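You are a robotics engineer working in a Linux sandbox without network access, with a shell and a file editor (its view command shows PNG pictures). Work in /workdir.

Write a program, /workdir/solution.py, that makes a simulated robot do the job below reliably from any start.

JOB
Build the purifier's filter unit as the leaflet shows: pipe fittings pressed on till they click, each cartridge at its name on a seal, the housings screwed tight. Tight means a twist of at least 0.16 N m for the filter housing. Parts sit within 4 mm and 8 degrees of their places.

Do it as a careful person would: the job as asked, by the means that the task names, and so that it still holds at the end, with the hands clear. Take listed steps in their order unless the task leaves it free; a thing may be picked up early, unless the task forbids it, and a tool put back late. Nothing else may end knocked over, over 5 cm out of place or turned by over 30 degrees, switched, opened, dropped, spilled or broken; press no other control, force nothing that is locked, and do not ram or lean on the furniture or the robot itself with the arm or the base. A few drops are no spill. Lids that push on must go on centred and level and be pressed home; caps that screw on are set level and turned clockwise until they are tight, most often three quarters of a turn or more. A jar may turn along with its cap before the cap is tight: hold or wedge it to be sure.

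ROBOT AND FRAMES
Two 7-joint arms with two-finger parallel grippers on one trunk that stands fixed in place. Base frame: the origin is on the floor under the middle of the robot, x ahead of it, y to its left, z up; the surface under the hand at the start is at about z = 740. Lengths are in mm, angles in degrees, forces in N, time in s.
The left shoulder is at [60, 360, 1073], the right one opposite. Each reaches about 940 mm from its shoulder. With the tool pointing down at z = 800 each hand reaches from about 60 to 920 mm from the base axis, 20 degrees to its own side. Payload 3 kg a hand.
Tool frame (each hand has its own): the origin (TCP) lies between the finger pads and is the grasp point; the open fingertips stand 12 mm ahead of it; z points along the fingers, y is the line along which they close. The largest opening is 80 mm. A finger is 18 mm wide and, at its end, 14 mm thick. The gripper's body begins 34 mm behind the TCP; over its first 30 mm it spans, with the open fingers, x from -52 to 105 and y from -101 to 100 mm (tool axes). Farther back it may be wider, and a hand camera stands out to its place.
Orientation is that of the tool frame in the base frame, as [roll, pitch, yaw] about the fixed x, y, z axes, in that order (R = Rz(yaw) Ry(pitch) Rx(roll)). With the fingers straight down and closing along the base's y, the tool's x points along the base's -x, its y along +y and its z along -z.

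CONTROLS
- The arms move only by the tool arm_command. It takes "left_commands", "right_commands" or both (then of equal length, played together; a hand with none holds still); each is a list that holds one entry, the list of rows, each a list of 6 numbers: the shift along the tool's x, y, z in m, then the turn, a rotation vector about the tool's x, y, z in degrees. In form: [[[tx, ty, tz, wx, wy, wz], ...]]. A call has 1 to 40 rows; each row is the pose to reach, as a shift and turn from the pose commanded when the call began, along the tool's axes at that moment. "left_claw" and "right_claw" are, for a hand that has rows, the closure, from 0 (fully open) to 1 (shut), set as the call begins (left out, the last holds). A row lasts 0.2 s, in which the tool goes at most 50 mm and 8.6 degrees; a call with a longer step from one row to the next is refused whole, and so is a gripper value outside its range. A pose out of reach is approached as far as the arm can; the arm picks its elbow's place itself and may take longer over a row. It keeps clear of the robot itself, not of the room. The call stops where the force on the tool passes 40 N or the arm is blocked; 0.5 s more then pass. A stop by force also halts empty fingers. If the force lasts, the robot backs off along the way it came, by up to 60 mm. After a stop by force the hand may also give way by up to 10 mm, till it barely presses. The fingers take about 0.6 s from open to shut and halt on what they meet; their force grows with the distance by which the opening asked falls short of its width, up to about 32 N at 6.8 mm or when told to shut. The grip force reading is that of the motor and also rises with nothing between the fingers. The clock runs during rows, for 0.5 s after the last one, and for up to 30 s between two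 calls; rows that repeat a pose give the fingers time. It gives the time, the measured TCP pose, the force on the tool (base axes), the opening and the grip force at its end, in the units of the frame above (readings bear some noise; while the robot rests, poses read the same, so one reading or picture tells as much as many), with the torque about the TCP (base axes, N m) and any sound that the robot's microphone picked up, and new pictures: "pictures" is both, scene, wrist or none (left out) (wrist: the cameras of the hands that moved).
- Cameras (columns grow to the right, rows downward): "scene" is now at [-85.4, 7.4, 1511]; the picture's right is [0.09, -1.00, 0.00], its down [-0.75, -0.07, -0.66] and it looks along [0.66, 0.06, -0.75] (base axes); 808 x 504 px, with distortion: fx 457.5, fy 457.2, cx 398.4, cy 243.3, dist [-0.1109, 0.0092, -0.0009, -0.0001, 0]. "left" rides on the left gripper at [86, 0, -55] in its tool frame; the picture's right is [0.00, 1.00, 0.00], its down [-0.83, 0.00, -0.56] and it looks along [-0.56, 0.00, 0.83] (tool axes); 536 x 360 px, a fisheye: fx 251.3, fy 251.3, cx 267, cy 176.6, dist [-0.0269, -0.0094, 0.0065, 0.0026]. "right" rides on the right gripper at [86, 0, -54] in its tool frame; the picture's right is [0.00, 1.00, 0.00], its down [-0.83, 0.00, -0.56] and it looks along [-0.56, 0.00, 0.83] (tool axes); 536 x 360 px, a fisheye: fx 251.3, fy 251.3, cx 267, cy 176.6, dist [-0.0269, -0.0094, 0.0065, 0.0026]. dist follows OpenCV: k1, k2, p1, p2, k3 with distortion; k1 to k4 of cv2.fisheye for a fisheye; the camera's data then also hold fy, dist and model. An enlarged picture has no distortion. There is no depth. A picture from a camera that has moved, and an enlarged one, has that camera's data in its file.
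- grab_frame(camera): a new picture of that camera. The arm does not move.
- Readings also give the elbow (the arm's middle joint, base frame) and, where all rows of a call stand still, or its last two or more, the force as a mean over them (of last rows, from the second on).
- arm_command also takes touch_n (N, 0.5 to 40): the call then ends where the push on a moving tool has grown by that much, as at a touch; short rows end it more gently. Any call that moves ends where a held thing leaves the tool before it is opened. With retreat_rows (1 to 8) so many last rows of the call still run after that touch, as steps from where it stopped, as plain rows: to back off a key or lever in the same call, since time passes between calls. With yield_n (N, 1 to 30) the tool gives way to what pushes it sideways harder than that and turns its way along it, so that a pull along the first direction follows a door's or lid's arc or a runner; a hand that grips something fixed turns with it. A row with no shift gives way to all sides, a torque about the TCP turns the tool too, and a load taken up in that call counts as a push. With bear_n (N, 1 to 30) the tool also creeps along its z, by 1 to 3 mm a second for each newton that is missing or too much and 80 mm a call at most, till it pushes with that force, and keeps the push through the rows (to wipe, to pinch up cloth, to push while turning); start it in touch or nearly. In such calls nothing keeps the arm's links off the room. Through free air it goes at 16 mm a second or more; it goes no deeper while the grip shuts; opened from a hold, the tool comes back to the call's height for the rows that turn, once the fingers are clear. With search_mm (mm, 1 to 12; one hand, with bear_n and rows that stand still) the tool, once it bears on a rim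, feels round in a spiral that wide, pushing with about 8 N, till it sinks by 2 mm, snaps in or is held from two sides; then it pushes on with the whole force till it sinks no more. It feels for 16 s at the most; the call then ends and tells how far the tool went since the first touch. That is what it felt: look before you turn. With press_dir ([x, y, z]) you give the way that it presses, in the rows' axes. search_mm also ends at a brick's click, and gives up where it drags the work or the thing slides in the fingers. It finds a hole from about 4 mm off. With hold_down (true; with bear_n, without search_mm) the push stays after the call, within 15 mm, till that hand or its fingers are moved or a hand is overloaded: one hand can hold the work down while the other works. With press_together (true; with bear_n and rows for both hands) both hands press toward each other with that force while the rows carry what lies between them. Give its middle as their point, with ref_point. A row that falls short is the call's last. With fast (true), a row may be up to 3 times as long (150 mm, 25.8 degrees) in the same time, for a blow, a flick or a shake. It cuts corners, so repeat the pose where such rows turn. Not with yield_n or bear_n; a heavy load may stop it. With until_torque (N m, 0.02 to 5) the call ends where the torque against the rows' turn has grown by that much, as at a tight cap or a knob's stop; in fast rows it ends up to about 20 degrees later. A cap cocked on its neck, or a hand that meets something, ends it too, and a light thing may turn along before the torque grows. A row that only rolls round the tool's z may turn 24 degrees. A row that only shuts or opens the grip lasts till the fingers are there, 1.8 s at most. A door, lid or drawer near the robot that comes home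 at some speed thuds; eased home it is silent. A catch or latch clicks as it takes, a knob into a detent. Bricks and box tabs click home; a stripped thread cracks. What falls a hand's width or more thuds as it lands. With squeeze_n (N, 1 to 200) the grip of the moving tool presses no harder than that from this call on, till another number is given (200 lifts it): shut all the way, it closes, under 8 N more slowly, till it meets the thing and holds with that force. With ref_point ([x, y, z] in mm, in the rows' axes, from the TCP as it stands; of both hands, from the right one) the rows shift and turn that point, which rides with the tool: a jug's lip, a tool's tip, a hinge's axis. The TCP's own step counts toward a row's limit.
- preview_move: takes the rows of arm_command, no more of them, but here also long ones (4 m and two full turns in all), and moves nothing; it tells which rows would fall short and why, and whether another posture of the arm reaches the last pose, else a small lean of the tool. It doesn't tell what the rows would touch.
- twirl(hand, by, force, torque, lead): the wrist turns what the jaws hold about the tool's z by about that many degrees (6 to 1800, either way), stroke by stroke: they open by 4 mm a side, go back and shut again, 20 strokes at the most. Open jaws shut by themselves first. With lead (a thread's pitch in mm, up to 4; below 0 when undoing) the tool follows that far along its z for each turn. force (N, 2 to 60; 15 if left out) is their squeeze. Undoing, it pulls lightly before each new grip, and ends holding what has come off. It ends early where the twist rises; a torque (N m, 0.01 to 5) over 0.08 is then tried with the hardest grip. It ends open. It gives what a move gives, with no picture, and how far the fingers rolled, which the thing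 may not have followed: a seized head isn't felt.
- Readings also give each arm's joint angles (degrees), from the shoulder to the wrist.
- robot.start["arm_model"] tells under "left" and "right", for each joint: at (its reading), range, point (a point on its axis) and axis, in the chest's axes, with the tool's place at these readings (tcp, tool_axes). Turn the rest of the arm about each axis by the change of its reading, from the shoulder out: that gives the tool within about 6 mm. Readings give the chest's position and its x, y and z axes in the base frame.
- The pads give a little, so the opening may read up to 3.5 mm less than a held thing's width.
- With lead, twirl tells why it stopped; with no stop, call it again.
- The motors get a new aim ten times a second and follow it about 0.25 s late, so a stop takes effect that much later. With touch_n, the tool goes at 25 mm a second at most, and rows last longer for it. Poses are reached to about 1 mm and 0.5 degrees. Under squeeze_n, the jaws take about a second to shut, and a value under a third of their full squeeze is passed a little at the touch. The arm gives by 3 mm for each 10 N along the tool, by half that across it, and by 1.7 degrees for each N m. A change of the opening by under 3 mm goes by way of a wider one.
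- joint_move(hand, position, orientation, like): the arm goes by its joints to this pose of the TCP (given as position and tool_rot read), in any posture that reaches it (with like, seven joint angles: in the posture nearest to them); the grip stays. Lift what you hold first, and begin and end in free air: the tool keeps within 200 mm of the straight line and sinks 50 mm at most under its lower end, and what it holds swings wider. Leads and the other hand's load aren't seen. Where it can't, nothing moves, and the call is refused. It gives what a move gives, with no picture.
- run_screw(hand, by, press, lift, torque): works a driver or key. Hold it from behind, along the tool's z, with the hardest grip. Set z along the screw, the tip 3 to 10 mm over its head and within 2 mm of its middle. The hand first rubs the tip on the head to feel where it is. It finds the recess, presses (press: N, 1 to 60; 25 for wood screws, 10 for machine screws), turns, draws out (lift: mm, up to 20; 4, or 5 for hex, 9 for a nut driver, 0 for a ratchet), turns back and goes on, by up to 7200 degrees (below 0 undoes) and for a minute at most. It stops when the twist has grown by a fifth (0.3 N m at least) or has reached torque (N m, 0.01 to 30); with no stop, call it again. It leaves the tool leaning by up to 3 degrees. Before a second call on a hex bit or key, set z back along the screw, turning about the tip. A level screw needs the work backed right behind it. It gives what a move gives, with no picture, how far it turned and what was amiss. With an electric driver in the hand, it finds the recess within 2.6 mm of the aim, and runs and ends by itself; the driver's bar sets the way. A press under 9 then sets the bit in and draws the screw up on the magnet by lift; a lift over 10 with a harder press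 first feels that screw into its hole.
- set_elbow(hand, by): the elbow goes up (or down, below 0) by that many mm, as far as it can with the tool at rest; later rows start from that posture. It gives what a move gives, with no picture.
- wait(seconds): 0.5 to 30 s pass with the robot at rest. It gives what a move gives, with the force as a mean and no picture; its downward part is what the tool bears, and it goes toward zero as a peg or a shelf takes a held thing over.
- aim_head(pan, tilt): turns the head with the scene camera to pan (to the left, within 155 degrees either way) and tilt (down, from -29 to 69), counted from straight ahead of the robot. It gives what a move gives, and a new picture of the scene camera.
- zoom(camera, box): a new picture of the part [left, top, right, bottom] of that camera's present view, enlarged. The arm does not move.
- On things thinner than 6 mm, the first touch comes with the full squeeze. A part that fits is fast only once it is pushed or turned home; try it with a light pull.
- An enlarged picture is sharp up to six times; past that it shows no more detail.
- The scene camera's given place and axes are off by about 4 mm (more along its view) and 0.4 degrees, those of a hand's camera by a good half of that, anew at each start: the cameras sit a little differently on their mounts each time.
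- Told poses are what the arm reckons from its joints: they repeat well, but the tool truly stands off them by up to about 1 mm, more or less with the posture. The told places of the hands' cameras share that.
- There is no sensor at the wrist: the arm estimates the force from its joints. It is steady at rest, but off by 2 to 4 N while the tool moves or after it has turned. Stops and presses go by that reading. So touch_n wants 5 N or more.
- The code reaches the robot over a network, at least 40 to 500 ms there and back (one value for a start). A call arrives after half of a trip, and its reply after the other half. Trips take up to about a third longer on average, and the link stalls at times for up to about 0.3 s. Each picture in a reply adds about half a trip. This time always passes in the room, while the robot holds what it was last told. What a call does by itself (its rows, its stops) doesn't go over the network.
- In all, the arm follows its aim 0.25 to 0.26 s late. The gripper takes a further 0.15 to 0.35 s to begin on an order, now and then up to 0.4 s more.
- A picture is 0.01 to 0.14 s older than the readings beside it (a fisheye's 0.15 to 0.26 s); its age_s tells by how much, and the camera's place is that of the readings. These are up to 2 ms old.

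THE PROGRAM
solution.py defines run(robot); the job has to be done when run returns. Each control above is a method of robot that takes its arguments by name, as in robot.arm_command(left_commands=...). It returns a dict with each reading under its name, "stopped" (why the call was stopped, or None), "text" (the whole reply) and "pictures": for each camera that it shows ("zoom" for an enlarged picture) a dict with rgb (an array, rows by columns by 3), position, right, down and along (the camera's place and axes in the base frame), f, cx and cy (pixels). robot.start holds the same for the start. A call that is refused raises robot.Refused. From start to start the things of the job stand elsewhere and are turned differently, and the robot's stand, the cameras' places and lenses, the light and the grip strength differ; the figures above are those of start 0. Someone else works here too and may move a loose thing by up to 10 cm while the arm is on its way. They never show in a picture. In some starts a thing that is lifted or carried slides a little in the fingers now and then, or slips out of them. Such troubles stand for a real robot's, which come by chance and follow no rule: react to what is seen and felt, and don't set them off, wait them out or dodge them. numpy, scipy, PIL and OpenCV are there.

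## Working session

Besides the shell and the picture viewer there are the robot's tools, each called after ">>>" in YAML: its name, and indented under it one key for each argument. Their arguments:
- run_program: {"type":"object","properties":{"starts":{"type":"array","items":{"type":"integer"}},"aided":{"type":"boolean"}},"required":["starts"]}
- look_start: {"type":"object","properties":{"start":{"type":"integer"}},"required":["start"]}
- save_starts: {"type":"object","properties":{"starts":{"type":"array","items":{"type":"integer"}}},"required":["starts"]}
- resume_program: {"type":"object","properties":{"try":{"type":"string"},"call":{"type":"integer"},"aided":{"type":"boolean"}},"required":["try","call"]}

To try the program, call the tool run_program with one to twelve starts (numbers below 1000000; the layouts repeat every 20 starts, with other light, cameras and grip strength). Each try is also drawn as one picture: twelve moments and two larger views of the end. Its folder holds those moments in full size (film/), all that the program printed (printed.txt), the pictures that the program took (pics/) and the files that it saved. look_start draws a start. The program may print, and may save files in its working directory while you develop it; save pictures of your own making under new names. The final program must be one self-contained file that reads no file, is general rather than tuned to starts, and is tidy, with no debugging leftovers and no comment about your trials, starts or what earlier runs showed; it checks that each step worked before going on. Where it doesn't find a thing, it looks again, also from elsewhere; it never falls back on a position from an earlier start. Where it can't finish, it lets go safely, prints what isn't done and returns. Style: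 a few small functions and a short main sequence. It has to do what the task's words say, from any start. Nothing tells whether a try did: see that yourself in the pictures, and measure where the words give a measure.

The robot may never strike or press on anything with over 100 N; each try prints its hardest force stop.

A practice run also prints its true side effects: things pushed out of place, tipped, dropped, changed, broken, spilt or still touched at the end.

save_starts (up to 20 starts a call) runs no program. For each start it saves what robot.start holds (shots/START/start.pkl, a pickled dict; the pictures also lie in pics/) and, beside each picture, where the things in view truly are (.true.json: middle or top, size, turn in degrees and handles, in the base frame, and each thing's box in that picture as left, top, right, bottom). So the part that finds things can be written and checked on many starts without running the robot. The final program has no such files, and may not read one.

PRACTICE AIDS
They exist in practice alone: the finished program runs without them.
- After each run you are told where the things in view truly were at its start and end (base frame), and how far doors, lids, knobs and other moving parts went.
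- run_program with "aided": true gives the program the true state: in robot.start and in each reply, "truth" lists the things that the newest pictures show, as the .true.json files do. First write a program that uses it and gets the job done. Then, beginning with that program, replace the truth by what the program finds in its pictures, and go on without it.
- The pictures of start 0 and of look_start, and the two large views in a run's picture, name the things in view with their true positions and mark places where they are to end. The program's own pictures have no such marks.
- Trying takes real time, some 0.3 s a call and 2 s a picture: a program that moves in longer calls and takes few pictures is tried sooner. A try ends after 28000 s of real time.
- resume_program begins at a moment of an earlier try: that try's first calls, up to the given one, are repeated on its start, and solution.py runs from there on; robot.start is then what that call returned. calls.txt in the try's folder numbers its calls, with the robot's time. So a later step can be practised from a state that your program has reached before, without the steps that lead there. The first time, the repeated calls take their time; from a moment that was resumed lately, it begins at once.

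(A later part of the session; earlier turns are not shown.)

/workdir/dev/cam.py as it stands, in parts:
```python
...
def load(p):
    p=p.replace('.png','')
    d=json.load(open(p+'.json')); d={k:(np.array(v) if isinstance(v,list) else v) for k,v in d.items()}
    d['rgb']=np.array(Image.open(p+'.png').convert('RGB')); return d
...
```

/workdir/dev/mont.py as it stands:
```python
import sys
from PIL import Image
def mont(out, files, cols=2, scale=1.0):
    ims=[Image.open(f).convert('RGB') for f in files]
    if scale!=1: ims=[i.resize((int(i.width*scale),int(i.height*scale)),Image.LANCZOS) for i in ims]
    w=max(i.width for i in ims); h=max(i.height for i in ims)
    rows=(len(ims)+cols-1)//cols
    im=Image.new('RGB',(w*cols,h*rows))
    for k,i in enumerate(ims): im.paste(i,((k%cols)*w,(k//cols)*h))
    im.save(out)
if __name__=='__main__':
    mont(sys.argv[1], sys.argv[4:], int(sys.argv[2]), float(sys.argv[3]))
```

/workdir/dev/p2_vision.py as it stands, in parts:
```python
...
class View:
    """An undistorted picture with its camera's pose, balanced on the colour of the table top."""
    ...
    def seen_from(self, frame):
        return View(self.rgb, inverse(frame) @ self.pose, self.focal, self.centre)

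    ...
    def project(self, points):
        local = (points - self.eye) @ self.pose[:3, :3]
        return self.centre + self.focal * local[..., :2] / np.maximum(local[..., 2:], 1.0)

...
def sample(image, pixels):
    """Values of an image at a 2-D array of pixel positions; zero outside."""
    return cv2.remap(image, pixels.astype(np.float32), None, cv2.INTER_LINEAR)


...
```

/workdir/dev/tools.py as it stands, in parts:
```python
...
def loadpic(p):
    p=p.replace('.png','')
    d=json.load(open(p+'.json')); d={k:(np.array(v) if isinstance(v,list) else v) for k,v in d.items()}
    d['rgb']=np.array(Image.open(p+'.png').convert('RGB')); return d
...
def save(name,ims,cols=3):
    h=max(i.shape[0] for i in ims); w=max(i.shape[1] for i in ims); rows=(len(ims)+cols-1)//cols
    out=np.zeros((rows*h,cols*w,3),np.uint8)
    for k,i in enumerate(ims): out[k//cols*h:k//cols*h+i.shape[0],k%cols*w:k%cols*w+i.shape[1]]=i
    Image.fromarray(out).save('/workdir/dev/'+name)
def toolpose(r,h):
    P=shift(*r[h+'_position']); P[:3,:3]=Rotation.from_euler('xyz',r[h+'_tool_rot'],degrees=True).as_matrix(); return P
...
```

View /workdir/dev/a.png

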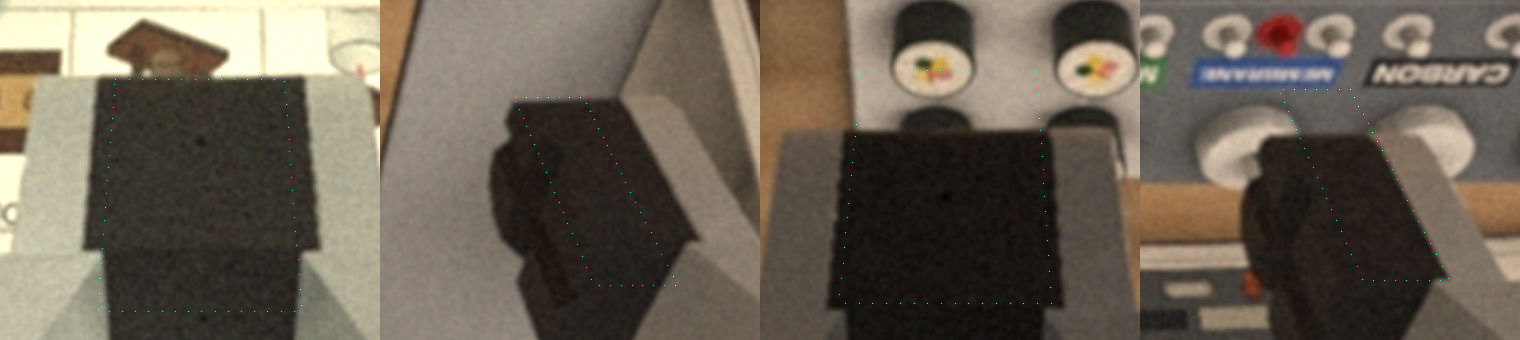

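```bash
cd /workdir; ls; ls dev runs; cat dev/p1_geometry.py
```

```text
dev
pics
runs
shots
solution.py
start0
dev:
a.png
b.png
c.png
cam.py
e1.py
e2.py
e3.py
e4.py
e5.py
e6.py
lib0.py
m0.png
m1.png
m2.png
m3.png
m4.png
mont.py
p1_geometry.py
p2_vision.py
t1.py
tools.py

runs:
002_start0
003_start0
004_start0
005_start0
006_start0
006_start1
006_start10
006_start12
006_start13
006_start14
006_start16
006_start17
006_start18
006_start3
006_start5
006_start9
007_start0
007_start1
007_start18
007_start9
008_start1
"""Builds the purifier's filter unit in the leaflet's order.

Lengths are in mm, angles in degrees, and poses are 4 x 4 matrices. Parts are found by matching
their outlines in pictures; grasps are chosen against a model of the hand and all known things.
"""
from dataclasses import dataclass, field
from itertools import product

import cv2
import numpy as np
from scipy.spatial import ConvexHull
from scipy.spatial.transform import Rotation

TABLE = 740.0


# ---------------------------------------------------------------- poses

def shift(x=0.0, y=0.0, z=0.0):
    pose = np.eye(4)
    pose[:3, 3] = x, y, z
    return pose


def turn(x=0.0, y=0.0, z=0.0):
    """The pose that turns by this rotation vector."""
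    pose = np.eye(4)
    pose[:3, :3] = Rotation.from_rotvec([x, y, z], degrees=True).as_matrix()
    return pose


def inverse(pose):
    return np.linalg.inv(pose)


def apply(pose, points):
    return np.asarray(points, float) @ pose[:3, :3].T + pose[:3, 3]


def rotvec(pose):
    return Rotation.from_matrix(pose[:3, :3]).as_rotvec(degrees=True)


def bearing(vector):
    return np.degrees(np.arctan2(vector[1], vector[0]))


def wrap(angle):
    return (angle + 180) % 360 - 180


def apart(a, b):
    """Level distance between two poses."""
    return np.hypot(*(a[:2, 3] - b[:2, 3]))


def pointing_down(yaw=0.0, tilt=0.0):
    """Tool orientation with the fingers down; a positive tilt lowers the camera's side."""
    return turn(z=yaw) @ turn(y=180 - tilt)


# ---------------------------------------------------------------- shapes

def ring(radius, z=0.0, x=0.0, y=0.0, count=24):
    angle = np.arange(count) * 2 * np.pi / count
    return np.c_[x + radius * np.cos(angle), y + radius * np.sin(angle), np.full(count, z)]


def lathe(*profile, x=0.0, y=0.0):
    """A convex solid of revolution from (height, radius) pairs."""
    return np.vstack([ring(radius, z, x, y) for z, radius in profile])


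def block(xs, ys, zs):
    return np.array(list(product(xs, ys, zs)), float)


def rectangle(x0, x1, y0, y1, z):
    return np.array([[x0, y0, z], [x1, y0, z], [x1, y1, z], [x0, y1, z]], float)


class Shape:
    """A union of convex solids, with flat marks whose edges show from their upper side."""

    def __init__(self, solids, marks=()):
        self.solids, self.marks = list(solids), list(marks)
        self.faces = [np.unique(ConvexHull(s).equations.round(4), axis=0) for s in self.solids]
        corners = np.vstack(self.solids + self.marks)
        self.corners, self.top = corners, corners[:, 2].max()
        self.centre = (corners.min(0) + corners.max(0)) / 2
        self.radius = np.linalg.norm(corners - self.centre, axis=1).max()

    def filled(self, spacing):
        """Points all through the solids, their skins included."""
        clouds = []
        for solid, faces in zip(self.solids, self.faces):
            low, high = solid.min(0), solid.max(0)
            counts = np.ceil((high - low) / spacing).astype(int) + 1
            grid = block(*map(np.linspace, low, high, counts))
            clouds += [grid[(grid @ faces[:, :3].T + faces[:, 3]).max(1) < 1.5], solid[::2]]
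        return np.vstack(clouds)

    def hides(self, eye, points):
        """Which points lie behind a solid as seen from the eye (all in the shape's frame)."""
        hidden = np.zeros(len(points), bool)
        for faces in self.faces:
            height = faces[:, :3] @ eye + faces[:, 3] + 0.3
            slope = (points - eye) @ faces[:, :3].T
            meet = -height / np.where(abs(slope) < 1e-9, 1e-9, slope)
            enter = np.where(slope < 0, meet, 0).max(1)
            hidden |= enter < np.where(slope >= 0, meet, 1).min(1)
        return hidden


def socket(x=0.0):
    return lathe((0, 8.5), (14, 8.5), (16.5, 6), x=x)


def link_shape():
    bend = [apply(shift(8, 0, 20) @ turn(y=-a), ring(6, x=8)) for a in (0, 30, 60, 90)]
    path = [ring(6, 14, x=16)] + bend
    path += [section * [-1, 1, 1] for section in path[::-1]]
    return Shape([socket(-16), socket(16)] + [np.vstack(pair) for pair in zip(path, path[1:])])


def elbow_shape():
    along_x = shift(z=27) @ turn(y=90)
    return Shape([socket(), lathe((14, 6.5), (31, 6.5), (34, 4)),
                  apply(along_x, lathe((0, 6.5), (14, 6.5))),
                  apply(along_x, lathe((14, 5.3), (16, 5.3)))])


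def finger_shape(gap):
    """Both fingers and the underside of the hand, in the tool frame."""
    half = gap / 2
    tip = block((-9, 9), (half, half + 14), (-8, 12))
    shank = np.vstack([block((-9, 9), (half + 4, half + 15), (-6,)),
                       block((-11, 11), (half + 13, half + 28), (-34,))])
    return Shape([tip, shank, tip * [1, -1, 1], shank * [1, -1, 1],
                  block((-24, 24), (-103, 103), (-50, -33))])


def pad_shape(gap):
    """The dark side faces of the pads that the hand's camera looks at, in the tool frame."""
    half = gap / 2
    spans = [(-half - 7, half + 7)] if gap < 1 else [(half, half + 7), (-half - 7, -half)]
    return Shape([], [apply(turn(y=90), rectangle(-12, 8, y0, y1, 9)) for y0, y1 in spans])


DECK, BOSS_TOP, POST_TOP, PIN_TOP = 28.0, 40.0, 68.0, 37.0
POSTS, POST_ROW = (-111, -37, 37, 111), 22.0
PINS, PIN_ROW = (-132, -90, -58, -16, 16, 37, 58, 90, 132), -44.0
LABEL_ROW = -20.0

BASE = Shape(
    [np.vstack([block((-155, 155), (-60, 60), (0, DECK - 2)),
                block((-153, 153), (-58, 58), (DECK,))])]
    + [lathe((DECK, 22), (BOSS_TOP, 22), x=x, y=POST_ROW) for x in POSTS]
    + [lathe((BOSS_TOP, 6), (POST_TOP, 6), x=x, y=POST_ROW) for x in POSTS]
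    + [lathe((DECK, 4), (PIN_TOP, 4), x=x, y=PIN_ROW) for x in PINS],
    [rectangle(x - 31, x + 31, LABEL_ROW - 9, LABEL_ROW + 9, DECK) for x in POSTS]
    + [ring(9.5, DECK, x, PIN_ROW) for x in PINS]
    + [ring(22, BOSS_TOP, x, POST_ROW) for x in POSTS])

SHAPES = {
    'link': link_shape(),
    'elbow': elbow_shape(),
    'restrictor': Shape([socket(), lathe((14, 7), (52, 7), (55, 5.2)), lathe((54, 5.2), (57, 5.2))]),
    'seal': Shape([lathe((0, 13), (1, 14), (9, 14), (10, 13))]),
    'cartridge': Shape([lathe((0, 17), (1, 18), (71, 18), (72, 17))]),
    'housing': Shape([lathe((0, 26), (101, 26), (104, 23)), lathe((104, 16.5), (120, 16.5))],
                     [ring(16.3, 120)]),
}
```

```bash
cd /workdir; cat dev/p2_vision.py; cat dev/tools.py; cat dev/t1.py; cat dev/lib0.py
```

```text
# ---------------------------------------------------------------- pictures

WOOD = np.array([0.60, 0.445, 0.30], np.float32)


class View:
    """An undistorted picture with its camera's pose, balanced on the colour of the table top."""

    def __init__(self, rgb, pose, focal, centre):
        self.rgb, self.pose, self.focal, self.centre = rgb, pose, focal, np.array(centre, float)
        self.eye = pose[:3, 3]

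    @classmethod
    def of(cls, picture, mount_error=np.eye(4)):
        pose = shift(*picture['position'])
        axes = np.c_[picture['right'], picture['down'], picture['along']]
        pose[:3, :3] = Rotation.from_matrix(axes).as_matrix()
        rgb = picture['rgb'].astype(np.float32) / 255
        hue, saturation, value = cv2.split(cv2.cvtColor(cv2.blur(rgb, (5, 5)), cv2.COLOR_RGB2HSV))
        wood = (abs(hue - 31) < 13) & (abs(saturation - 0.5) < 0.19) & (value > 0.15)
        gain = WOOD / np.median(rgb[wood], 0) if wood.mean() > 0.03 else 0.45 / np.median(rgb)
        return cls(rgb * np.float32(gain), pose @ mount_error, picture['f'],
                   (picture['cx'], picture['cy']))

    def seen_from(self, frame):
        return View(self.rgb, inverse(frame) @ self.pose, self.focal, self.centre)

    def shrunk(self, factor):
        rgb = cv2.resize(self.rgb, None, fx=factor, fy=factor, interpolation=cv2.INTER_AREA)
        return View(rgb, self.pose, self.focal * factor, (self.centre + 0.5) * factor - 0.5)

    def project(self, points):
        local = (points - self.eye) @ self.pose[:3, :3]
        return self.centre + self.focal * local[..., :2] / np.maximum(local[..., 2:], 1.0)

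    def scale(self, point):
        """Pixels to the mm at this point."""
        return self.focal / max((point - self.eye) @ self.pose[:3, 2], 20.0)

    def holds(self, pixels, margin=2):
        return np.all((pixels >= margin) & (pixels < np.array(self.rgb.shape[1::-1]) - margin), -1)


def sample(image, pixels):
    """Values of an image at a 2-D array of pixel positions; zero outside."""
    return cv2.remap(image, pixels.astype(np.float32), None, cv2.INTER_LINEAR)


def colour_maps(view):
    """For each colour of the kit, how much each pixel looks like it, from 0 to 1."""
    def above(values, limit, width):
        return np.clip((values - limit) / width + 0.5, 0, 1)

    red, green, blue = cv2.split(np.log(cv2.GaussianBlur(view.rgb, (0, 0), 0.8) + 0.02))
    warm, cool, light = red - green, blue - green, (red + green + blue) / 3
    plain = above(0.44, warm - cool, 0.16) * above(warm, -0.25, 0.1) * above(0.25, cool, 0.1)
    return {
        'red': above(warm, 0.6, 0.2) * above(cool + 0.3 * warm, -0.02, 0.15),
        'orange': above(warm, 0.52, 0.15) * above(-0.02, cool + 0.3 * warm, 0.15),
        'blue': above(cool, 0.25, 0.15) * above(-0.15, warm, 0.15),
        'green': above(-0.25, warm, 0.15) * above(-0.15, cool, 0.15),
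        'black': above(-1.65, light, 0.3) * above(0.3, abs(warm), 0.15) * above(0.4, abs(cool), 0.15),
        'white': plain * above(light, -1.45, 0.3),
        'wood': above(0.14, abs(warm - 0.29), 0.08) * above(0.18, abs(cool + 0.38), 0.08),
    }


def edge_map(view):
    """Doubled-angle direction of the colour edges, of length 1 where they are strong."""
    logs = np.log(cv2.GaussianBlur(view.rgb, (0, 0), 0.9) + 0.08)
    dx, dy = (cv2.Sobel(logs, -1, *order, scale=1 / 8) for order in ((1, 0), (0, 1)))
    xx, yy, xy = (cv2.GaussianBlur((a * b).sum(2), (0, 0), 0.7)
                  for a, b in ((dx, dx), (dy, dy), (dx, dy)))
    return np.dstack([xx - yy, 2 * xy]) / (xx + yy + 0.035 ** 2)[..., None]


# ---------------------------------------------------------------- fitting outlines

def along_loop(points, pixels, step):
    """Evenly spaced points on a closed curve, with the curve's normals in the picture."""
    sides = np.roll(pixels, -1, 0) - pixels
    lengths = np.hypot(*sides.T) + 1e-9
    ends = np.cumsum(lengths)
    at = np.arange(step / 2, min(ends[-1], 3000 * step), step)
    side = np.searchsorted(ends, at)
    share = 1 - (ends[side] - at) / lengths[side]
    spots = points[side] + share[:, None] * (np.roll(points, -1, 0) - points)[side]
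    return spots, (sides / lengths[:, None])[side] @ [[0, -1], [1, 0]]


def outline(view, shape, pose, step=1.5, screens=()):
    """Points on the shape's visible edges (in the view's frame) and their picture normals."""
    step = max(step * view.scale(apply(pose, shape.centre)), 1.5)
    hulls, loops = [], []
    for solid in shape.solids:
        points = apply(pose, solid)
        pixels = view.project(points)
        order = cv2.convexHull(pixels.astype(np.float32), returnPoints=False).ravel()
        hulls.append(pixels[order])
        loops.append(along_loop(points[order], pixels[order], step))
    owner = np.repeat(np.arange(len(loops)), [len(spots) for spots, _ in loops])
    for mark in (apply(pose, mark) for mark in shape.marks):
        if np.cross(mark[1] - mark[0], mark[2] - mark[1]) @ (view.eye - mark[0]) > 0:
            loops.append(along_loop(mark, view.project(mark), step))
    points, normals = (np.vstack(column) for column in zip(*loops))
    pixels = view.project(points)
    keep, rim = view.holds(pixels), len(owner)
    for index, hull in enumerate(hulls):
        outward = (np.roll(hull, -1, 0) - hull) @ [[0, -1], [1, 0]]
        outward /= np.hypot(*outward.T)[:, None] + 1e-9
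        beyond = (pixels[:rim] @ outward.T - (hull * outward).sum(1)).max(1)
        keep[:rim] &= (owner == index) | (beyond > 0.05 * step)
    back = inverse(pose)
    keep[rim:] &= ~shape.hides(apply(back, view.eye), apply(back, points[rim:]))
    for other, place in screens:
        back = inverse(place)
        keep[keep] = ~other.hides(apply(back, view.eye), apply(back, points[keep]))
    return points[keep], normals[keep]


def find_edges(view, pixels, normals, reach):
    """Distance to the best edge along each normal, and that edge's strength."""
    blur = max(0.7, reach / 12)
    offsets = np.arange(-reach - 3 * blur, reach + 3 * blur + 0.01, blur / 2)
    lines = pixels[:, None] + offsets[:, None] * normals[:, None]
    beside = (normals @ [[0, -1], [1, 0]])[:, None] * blur
    colours = sum(sample(view.rgb, lines + k * beside) for k in (-1.5, 0, 1.5)) / 3
    colours = cv2.GaussianBlur(colours, (13, 1), 2)
    slope = np.linalg.norm(np.gradient(colours, axis=1), axis=2) * 5
    slope *= view.holds(lines, 3 * blur)
    peaks = (slope >= np.roll(slope, 1, 1)) & (slope > np.roll(slope, -1, 1))
    contrast = slope / (colours.mean(2) + 0.1)
    merit = np.sqrt(contrast) * peaks * (abs(offsets) <= reach) * np.exp(-(offsets / reach) ** 2)
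    best, rows = np.clip(merit.argmax(1), 1, len(offsets) - 2), np.arange(len(pixels))
    before, peak, after = (slope[rows, best + k] for k in (-1, 0, 1))
    fine = np.clip(0.5 * (before - after) / np.minimum(before + after - 2 * peak, -1e-9), -1, 1)
    return offsets[best] + fine * blur / 2, contrast[rows, best] * (merit.max(1) > 0)


def fit(sights, pose, spread, reach=4.0, pivot=None, screens=()):
    """Refines a pose on the edges in (view, shape) pairs.

    The spread says how far the pose may be off: along the frame's axes, then about them through
    the pivot. Returns the pose and the share of the visible outline that lies on edges.
    """
    spread = np.maximum(np.r_[spread[:3], np.radians(spread[3:])], 1e-5)
    pivot = pose[:3, 3] if pivot is None else pivot
    start, change, support = pose, np.zeros(6), 0.0
    for stage in (1, 0.6, 0.35, 0.2, 0.12):
        rows, gaps, strengths, slack = [], [], [], []
        for view, shape in sights:
            points, normals = outline(view, shape, pose, shape.radius ** 0.5 / 5, screens)
            if len(points) < 12:
                return start, 0.0
            scale, pixels = view.scale(points.mean(0)), view.project(points)
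            width = max(reach * stage * scale, 2.5, 0.8 * scale)
            gap, strength = find_edges(view, pixels, normals, width)
            pull = np.stack([((view.project(points + 0.1 * axis) - pixels) * normals).sum(1) * 10
                             for axis in np.eye(3)], 1)
            rows.append(np.c_[pull, np.cross(points - pivot, pull)] / scale)
            gaps.append(gap / scale)
            strengths.append(strength)
            slack.append(np.full(len(gap), width / scale / 3))
        rows, gaps, strengths, slack = map(np.concatenate, (rows, gaps, strengths, slack))
        trust, step = np.clip(strengths / 0.12, 0, 1) ** 2, np.zeros(6)
        for _ in range(5):
            weight = trust / (1 + ((gaps - rows @ step) / slack) ** 2) ** 2 / (2 * slack) ** 2
            step = np.linalg.solve((rows.T * weight) @ rows + np.diag(spread ** -2),
                                   rows.T @ (weight * gaps) - change / spread ** 2)
        change += step
        pose = shift(*(pivot + change[:3])) @ turn(*np.degrees(change[3:])) @ shift(*-pivot) @ start
        support = np.mean((abs(gaps - rows @ step) < 1.6 * slack) & (strengths > 0.05))
    return pose, support
import json, pickle, glob, sys, time
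from PIL import Image
def loadpic(p):
    p=p.replace('.png','')
    d=json.load(open(p+'.json')); d={k:(np.array(v) if isinstance(v,list) else v) for k,v in d.items()}
    d['rgb']=np.array(Image.open(p+'.png').convert('RGB')); return d
def draw(view,items,zoom=1,img=None):
    im=np.clip(view.rgb*255,0,255).astype(np.uint8) if img is None else img
    if img is None: im=cv2.resize(im,None,fx=zoom,fy=zoom,interpolation=cv2.INTER_CUBIC)
    for it in items:
        shape,pose=it[:2]
        pts,n=outline(view,shape,pose,1.0)
        for u,v in (view.project(pts)+0.5)*zoom-0.5:
            im[int(round(v))%im.shape[0],int(round(u))%im.shape[1]]=(0,255,255)
        if len(it)>2 and len(pts):
            u,v=view.project(pts).mean(0)*zoom; cv2.putText(im,it[2],(int(u)+10,int(v)),0,0.4,(255,255,0),1)
    return im
def save(name,ims,cols=3):
    h=max(i.shape[0] for i in ims); w=max(i.shape[1] for i in ims); rows=(len(ims)+cols-1)//cols
    out=np.zeros((rows*h,cols*w,3),np.uint8)
    for k,i in enumerate(ims): out[k//cols*h:k//cols*h+i.shape[0],k%cols*w:k%cols*w+i.shape[1]]=i
    Image.fromarray(out).save('/workdir/dev/'+name)
def toolpose(r,h):
    P=shift(*r[h+'_position']); P[:3,:3]=Rotation.from_euler('xyz',r[h+'_tool_rot'],degrees=True).as_matrix(); return P
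np.set_printoptions(precision=2,suppress=True,linewidth=150)
for f in ('p1_geometry','p2_vision','tools'): exec(open(f'/workdir/dev/{f}.py').read())
ims=[];res=[]
for d in sorted(glob.glob('/workdir/runs/006_*')):
    T,log=pickle.load(open(d+'/log.pkl','rb')); log=dict(log); Z=sorted(glob.glob(d+'/pics/*zoom.png'))
    for k,h in enumerate(('left','right')):
        S=[]
        for tag,z in (('shut ',Z[1+k]),('open ',Z[3+k])):
            r=log[tag+h]; S.append((View.of(loadpic(z)).seen_from(toolpose(r,h)),pad_shape(r[h+'_finger_gap'])))
        P,q=fit(S,np.eye(4),[3,3,3,.3,.3,.3],reach=7,pivot=S[0][0].eye)
        e=S[0][0].eye
        print(d[-7:],h,'told',e,'true',apply(inverse(P),e),rotvec(P),round(q,2),r[h+'_finger_gap']); res.append(np.r_[apply(inverse(P),e),rotvec(P),e])
        if len(ims)<4:
            for v,s in S:
                im=draw(v,[(s,P)],3); c=(v.project(np.array([9,0 if len(s.marks)==1 else 43,2.]))*3).astype(int); ims.append(im[c[1]-170:c[1]+170,c[0]-190:c[0]+190])
print(np.mean(res,0),np.std(res,0))
save('a.png',ims,4)
import numpy as np, pickle
from scipy.spatial.transform import Rotation as Rot
class Bot:
    def __init__(s, robot):
        s.r=robot; s.last=robot.start; s.log=[]
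    def keep(s,r):
        if 'left_position' in r: s.last=r
        return r
    def pose(s,h):
        return np.array(s.last[h+'_position'],float), Rot.from_euler('xyz',s.last[h+'_tool_rot'],degrees=True).as_matrix()
    def move(s,h,p=None,R=None,step=40,hold=0,**kw):
        p0,R0=s.pose(h)
        p=p0 if p is None else np.array(p,float); R=R0 if R is None else R
        d=R0.T@(p-p0); w=Rot.from_matrix(R0.T@R).as_rotvec(degrees=True)
        n=int(max(1,np.ceil(np.linalg.norm(d)/step),np.ceil(np.linalg.norm(w)/8)))
        rows=[list(d*i/n/1000)+list(w*i/n) for i in range(1,n+1)]
        rows+=[rows[-1]]*hold
        if 'claw' in kw: kw[h+'_claw']=kw.pop('claw')
        return s.keep(s.r.arm_command(**{h+'_commands':[rows]},**kw))
    def brief(s,h,tag=''):
        r=s.last
        extra=[l for l in r['text'].split('\n') if not l.startswith(('left_','right_','chest','head','t:','left joints','right joints'))]
        print(tag,'t',r['t'],r[h+'_position'],r[h+'_tool_rot'],'F',r[h+'_wrist_force'],'M',r[h+'_moment'],'gap',r[h+'_finger_gap'],r[h+'_gripper_force'],r['stopped'],extra)
def down(yaw,tilt=0):
    return Rot.from_euler('z',yaw,degrees=True).as_matrix()@Rot.from_euler('y',-tilt,degrees=True).as_matrix()@np.diag([-1.,1,-1])
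def exact(b,h,p,R,**kw):
    b.move(h,p,R,**kw)
    for i in range(2):
        if np.linalg.norm(b.pose(h)[0]-p)>0.3: b.move(h,p,R)
def see(b,h,tgt,half):
    p,R=b.pose(h)
    if h=='scene': return
    C=np.array([[0,1,0],[-.8267,0,-.5627],[-.5627,0,.8267]])
    x,y,z=C@(R.T@(np.array(tgt)-p)-[86,0,-55])
    th=np.arctan2(np.hypot(x,y),z); u=267+251*th*x/np.hypot(x,y); v=177+251*th*y/np.hypot(x,y)
    b.r.zoom(camera=h,box=[int(max(0,u-half)),int(max(0,v-half)),int(min(536,u+half)),int(min(360,v+half))])
def claw(g): return 1-g/80
def pick(b,h,xy,z,yaw,gap,sq=200):
    R=down(yaw)
    p=b.pose(h)[0]
    b.move(h,[p[0],p[1],max(p[2],920)])
    b.move(h,[*xy,max(920,z+50)],R,claw=claw(gap)); exact(b,h,[*xy,z+30],R); exact(b,h,[*xy,z],R); b.brief(h,'at')
    b.move(h,claw=1,hold=3,squeeze_n=sq); b.brief(h,'shut')
    b.move(h,[*xy,z+40],R); b.move(h,[*xy,max(930,z+130)],R); b.brief(h,'up')
```

View /workdir/start0/pics/000_scene.png

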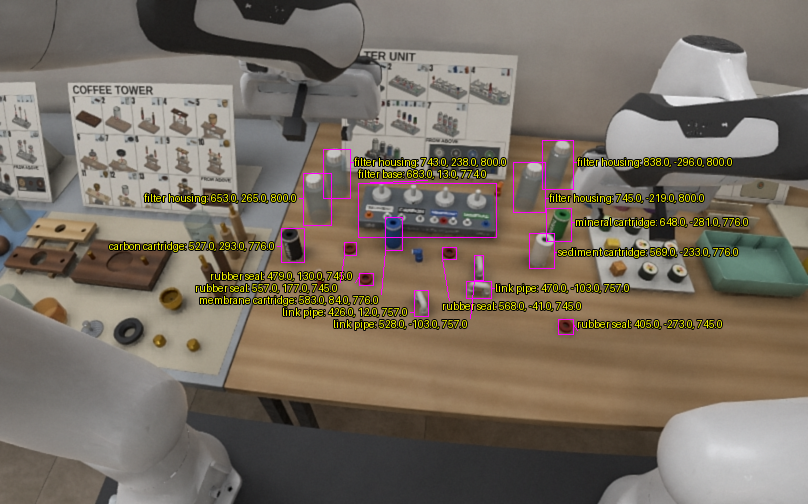

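```bash
cd /workdir; ls runs/006_start1/pics runs/005_start0/pics runs/004_start0/pics runs/003_start0/pics| tr '\n' ' '; cat dev/e4.py | head -50; python3 dev/mont.py dev/a.png 3 1 runs/006_start1/pics/*zoom.png
```

```text
runs/003_start0/pics: 000_left.json 000_left.png 000_right.json 000_right.png 000_scene.json 000_scene.png 001_zoom.json 001_zoom.png 003_left.json 003_left.png 003_scene.json 003_scene.png 004_zoom.json 004_zoom.png 005_left.json 005_left.png 006_zoom.json 006_zoom.png 007_left.json 007_left.png 008_zoom.json 008_zoom.png 009_left.json 009_left.png 011_zoom.json 011_zoom.png 013_scene.json 013_scene.png 014_scene.json 014_scene.png 015_zoom.json 015_zoom.png 016_scene.json 016_scene.png 017_zoom.json 017_zoom.png  runs/004_start0/pics: 000_left.json 000_left.png 000_right.json 000_right.png 000_scene.json 000_scene.png 006_right.json 006_right.png 007_zoom.json 007_zoom.png 010_zoom.json 010_zoom.png 012_zoom.json 012_zoom.png 015_zoom.json 015_zoom.png 021_left.json 021_left.png 022_zoom.json 022_zoom.png 027_left.json 027_left.png 028_zoom.json 028_zoom.png 032_left.json 032_left.png 033_zoom.json 033_zoom.png 038_left.json 038_left.png 039_zoom.json 039_zoom.png 044_left.json 044_left.png 045_zoom.json 045_zoom.png 049_left.json 049_left.png 050_zoom.json 050_zoom.png  runs/005_start0/pics: 000_left.json 000_left.png 000_right.json 000_right.png 000_scene.json 000_scene.png 015_zoom.json 015_zoom.png 021_zoom.json 021_zoom.png 040_zoom.json 040_zoom.png 065_zoom.json 065_zoom.png 082_zoom.json 082_zoom.png 088_zoom.json 088_zoom.png 109_zoom.json 109_zoom.png 132_zoom.json 132_zoom.png 135_zoom.json 135_zoom.png 144_zoom.json 144_zoom.png  runs/006_start1/pics: 000_left.json 000_left.png 000_right.json 000_right.png 000_scene.json 000_scene.png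 001_scene.json 001_scene.png 002_zoom.json 002_zoom.png 003_zoom.json 003_zoom.png 004_zoom.json 004_zoom.png 005_left.json 005_left.png 005_right.json 005_right.png 007_zoom.json 007_zoom.png 008_zoom.json 008_zoom.png 009_left.json 009_left.png 009_right.json 009_right.png import json
def both(b,tl,tr,**kw):
    cmd={}
    segs={}
    n=1
    for h,(p,y0,y1) in (('left',tl),('right',tr)):
        p0,R0=b.pose(h); n=max(n,int(np.ceil(np.linalg.norm(np.array(p)-p0)/45)),int(np.ceil(abs(y1-y0)/8)))
    for h,(p,y0,y1) in (('left',tl),('right',tr)):
        p0,R0=b.pose(h); d=R0.T@(np.array(p)-p0)/1000
        cmd[h+'_commands']=[[list(d*i/n)+[0,0,-(y1-y0)*i/n] for i in range(1,n+1)]]
    return b.keep(b.r.arm_command(**cmd,**kw))
def run(robot):
    b=Bot(robot); log=[]
    T=robot.start['truth']; base=[t for t in T if 'base' in t['name']][0]; bx,by,_=base['centre']
    def rec(tag): log.append((tag,{k:v for k,v in b.last.items() if k not in('pictures','truth','text')}))
    both(b,([330,600,1050],0,0),([330,-520,1050],0,0),pictures='scene',left_claw=1,right_claw=1); rec('park')
    pic=b.last['pictures']['scene']
    P=np.array([[x,by+y,z] for x,z in((290,740),(950,870)) for y in(-400,400)])-pic['position']
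    x,y=P@pic['right']/(P@pic['along']),P@pic['down']/(P@pic['along']); k=1+pic['dist'][0]*(x*x+y*y)
    u,v=pic['cx']+pic['f']*x*k,pic['cy']+pic['f']*y*k
    robot.zoom(camera='scene',box=[int(u.min()),int(v.min()),int(u.max()),int(v.max())])
    for h in('left','right'): robot.zoom(camera=h,box=[148,120,388,360]); rec('shut '+h)
    both(b,([440,by+200,1000],0,0),([440,by-200,1000],0,0),pictures='wrist',left_claw=0,right_claw=0); rec('front')
    for h in('left','right'): robot.zoom(camera=h,box=[128,80,408,360]); rec('open '+h)
    both(b,([bx-30,by+220,1020],0,-170),([bx-50,by-220,1020],0,150),pictures='wrist'); rec('back')
    pickle.dump((T,log),open('log.pkl','wb'))
```

View /workdir/dev/a.png

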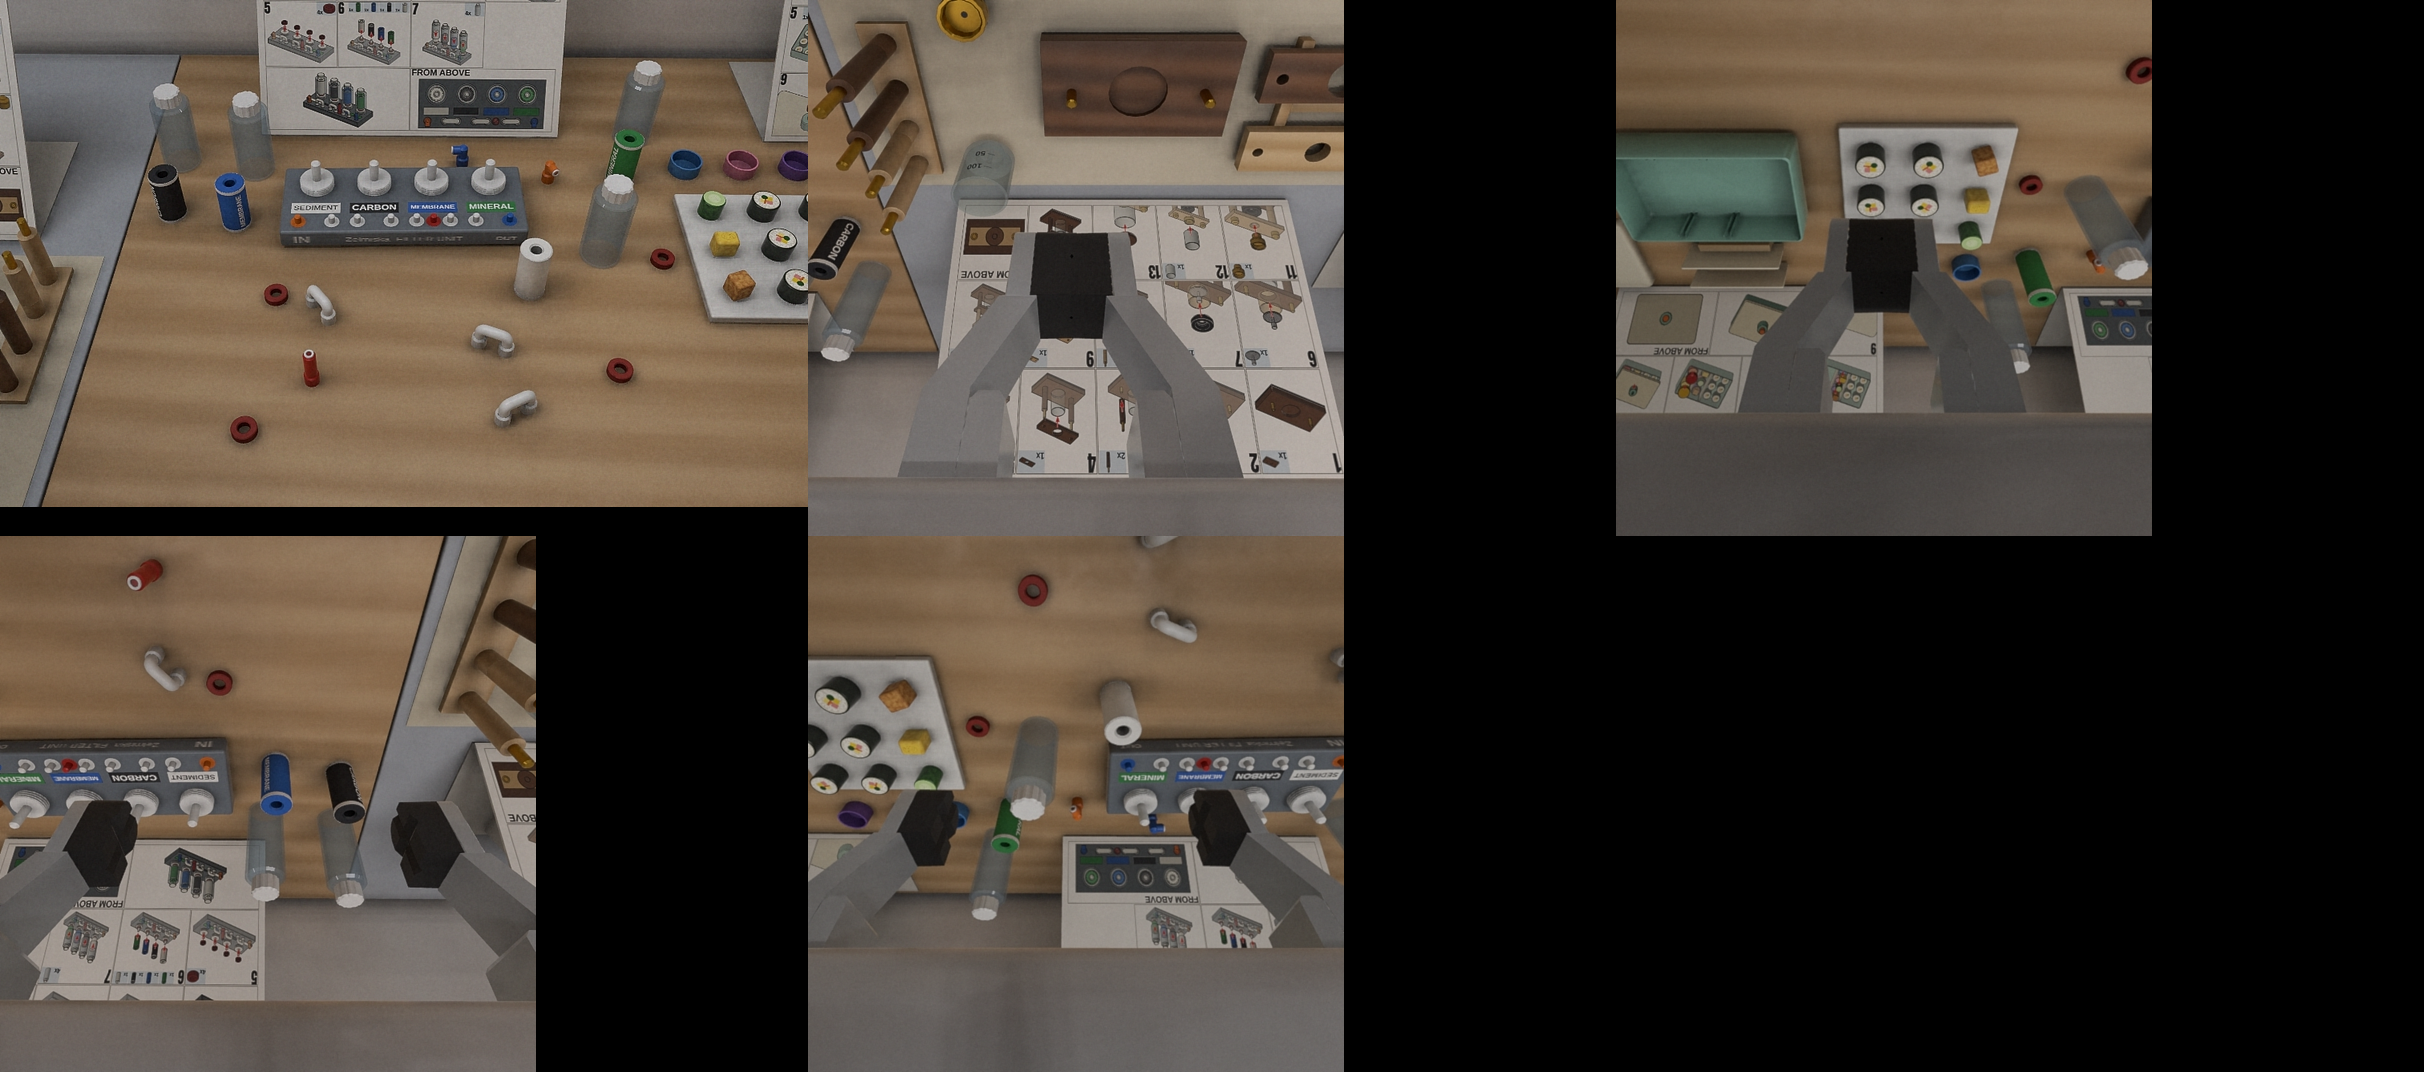

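```bash
cd /workdir; cat > dev/t2.py <<'E'
for f in ('p1_geometry','p2_vision','tools'): exec(open(f'/workdir/dev/{f}.py').read())
ims=[]
for d in sorted(glob.glob('/workdir/runs/006_*'))[:3]:
    T,log=pickle.load(open(d+'/log.pkl','rb')); log=dict(log); Z=sorted(glob.glob(d+'/pics/*zoom.png'))
    for k,h in enumerate(('left',)):
        for tag,z,c in (('shut ',Z[1+k],0),('open ',Z[3+k],-47),('open ',Z[3+k],47)):
            r=log[tag+h]; v=View.of(loadpic(z)).seen_from(toolpose(r,h))
            zz,yy=np.meshgrid(np.arange(20,-20,-.1),np.arange(-20,20,.1)+c,indexing='ij')
            im=sample(v.rgb,v.project(np.dstack([zz*0+9,yy,zz])))
            im=(np.clip(im,0,1)**.6*255).astype(np.uint8); im[::50,::4]=(0,255,255); im[::4,::50]=(0,255,255)
            ims.append(im)
save('a.png',ims,3)
E
python3 dev/t2.py
```

```text
(no output)
```

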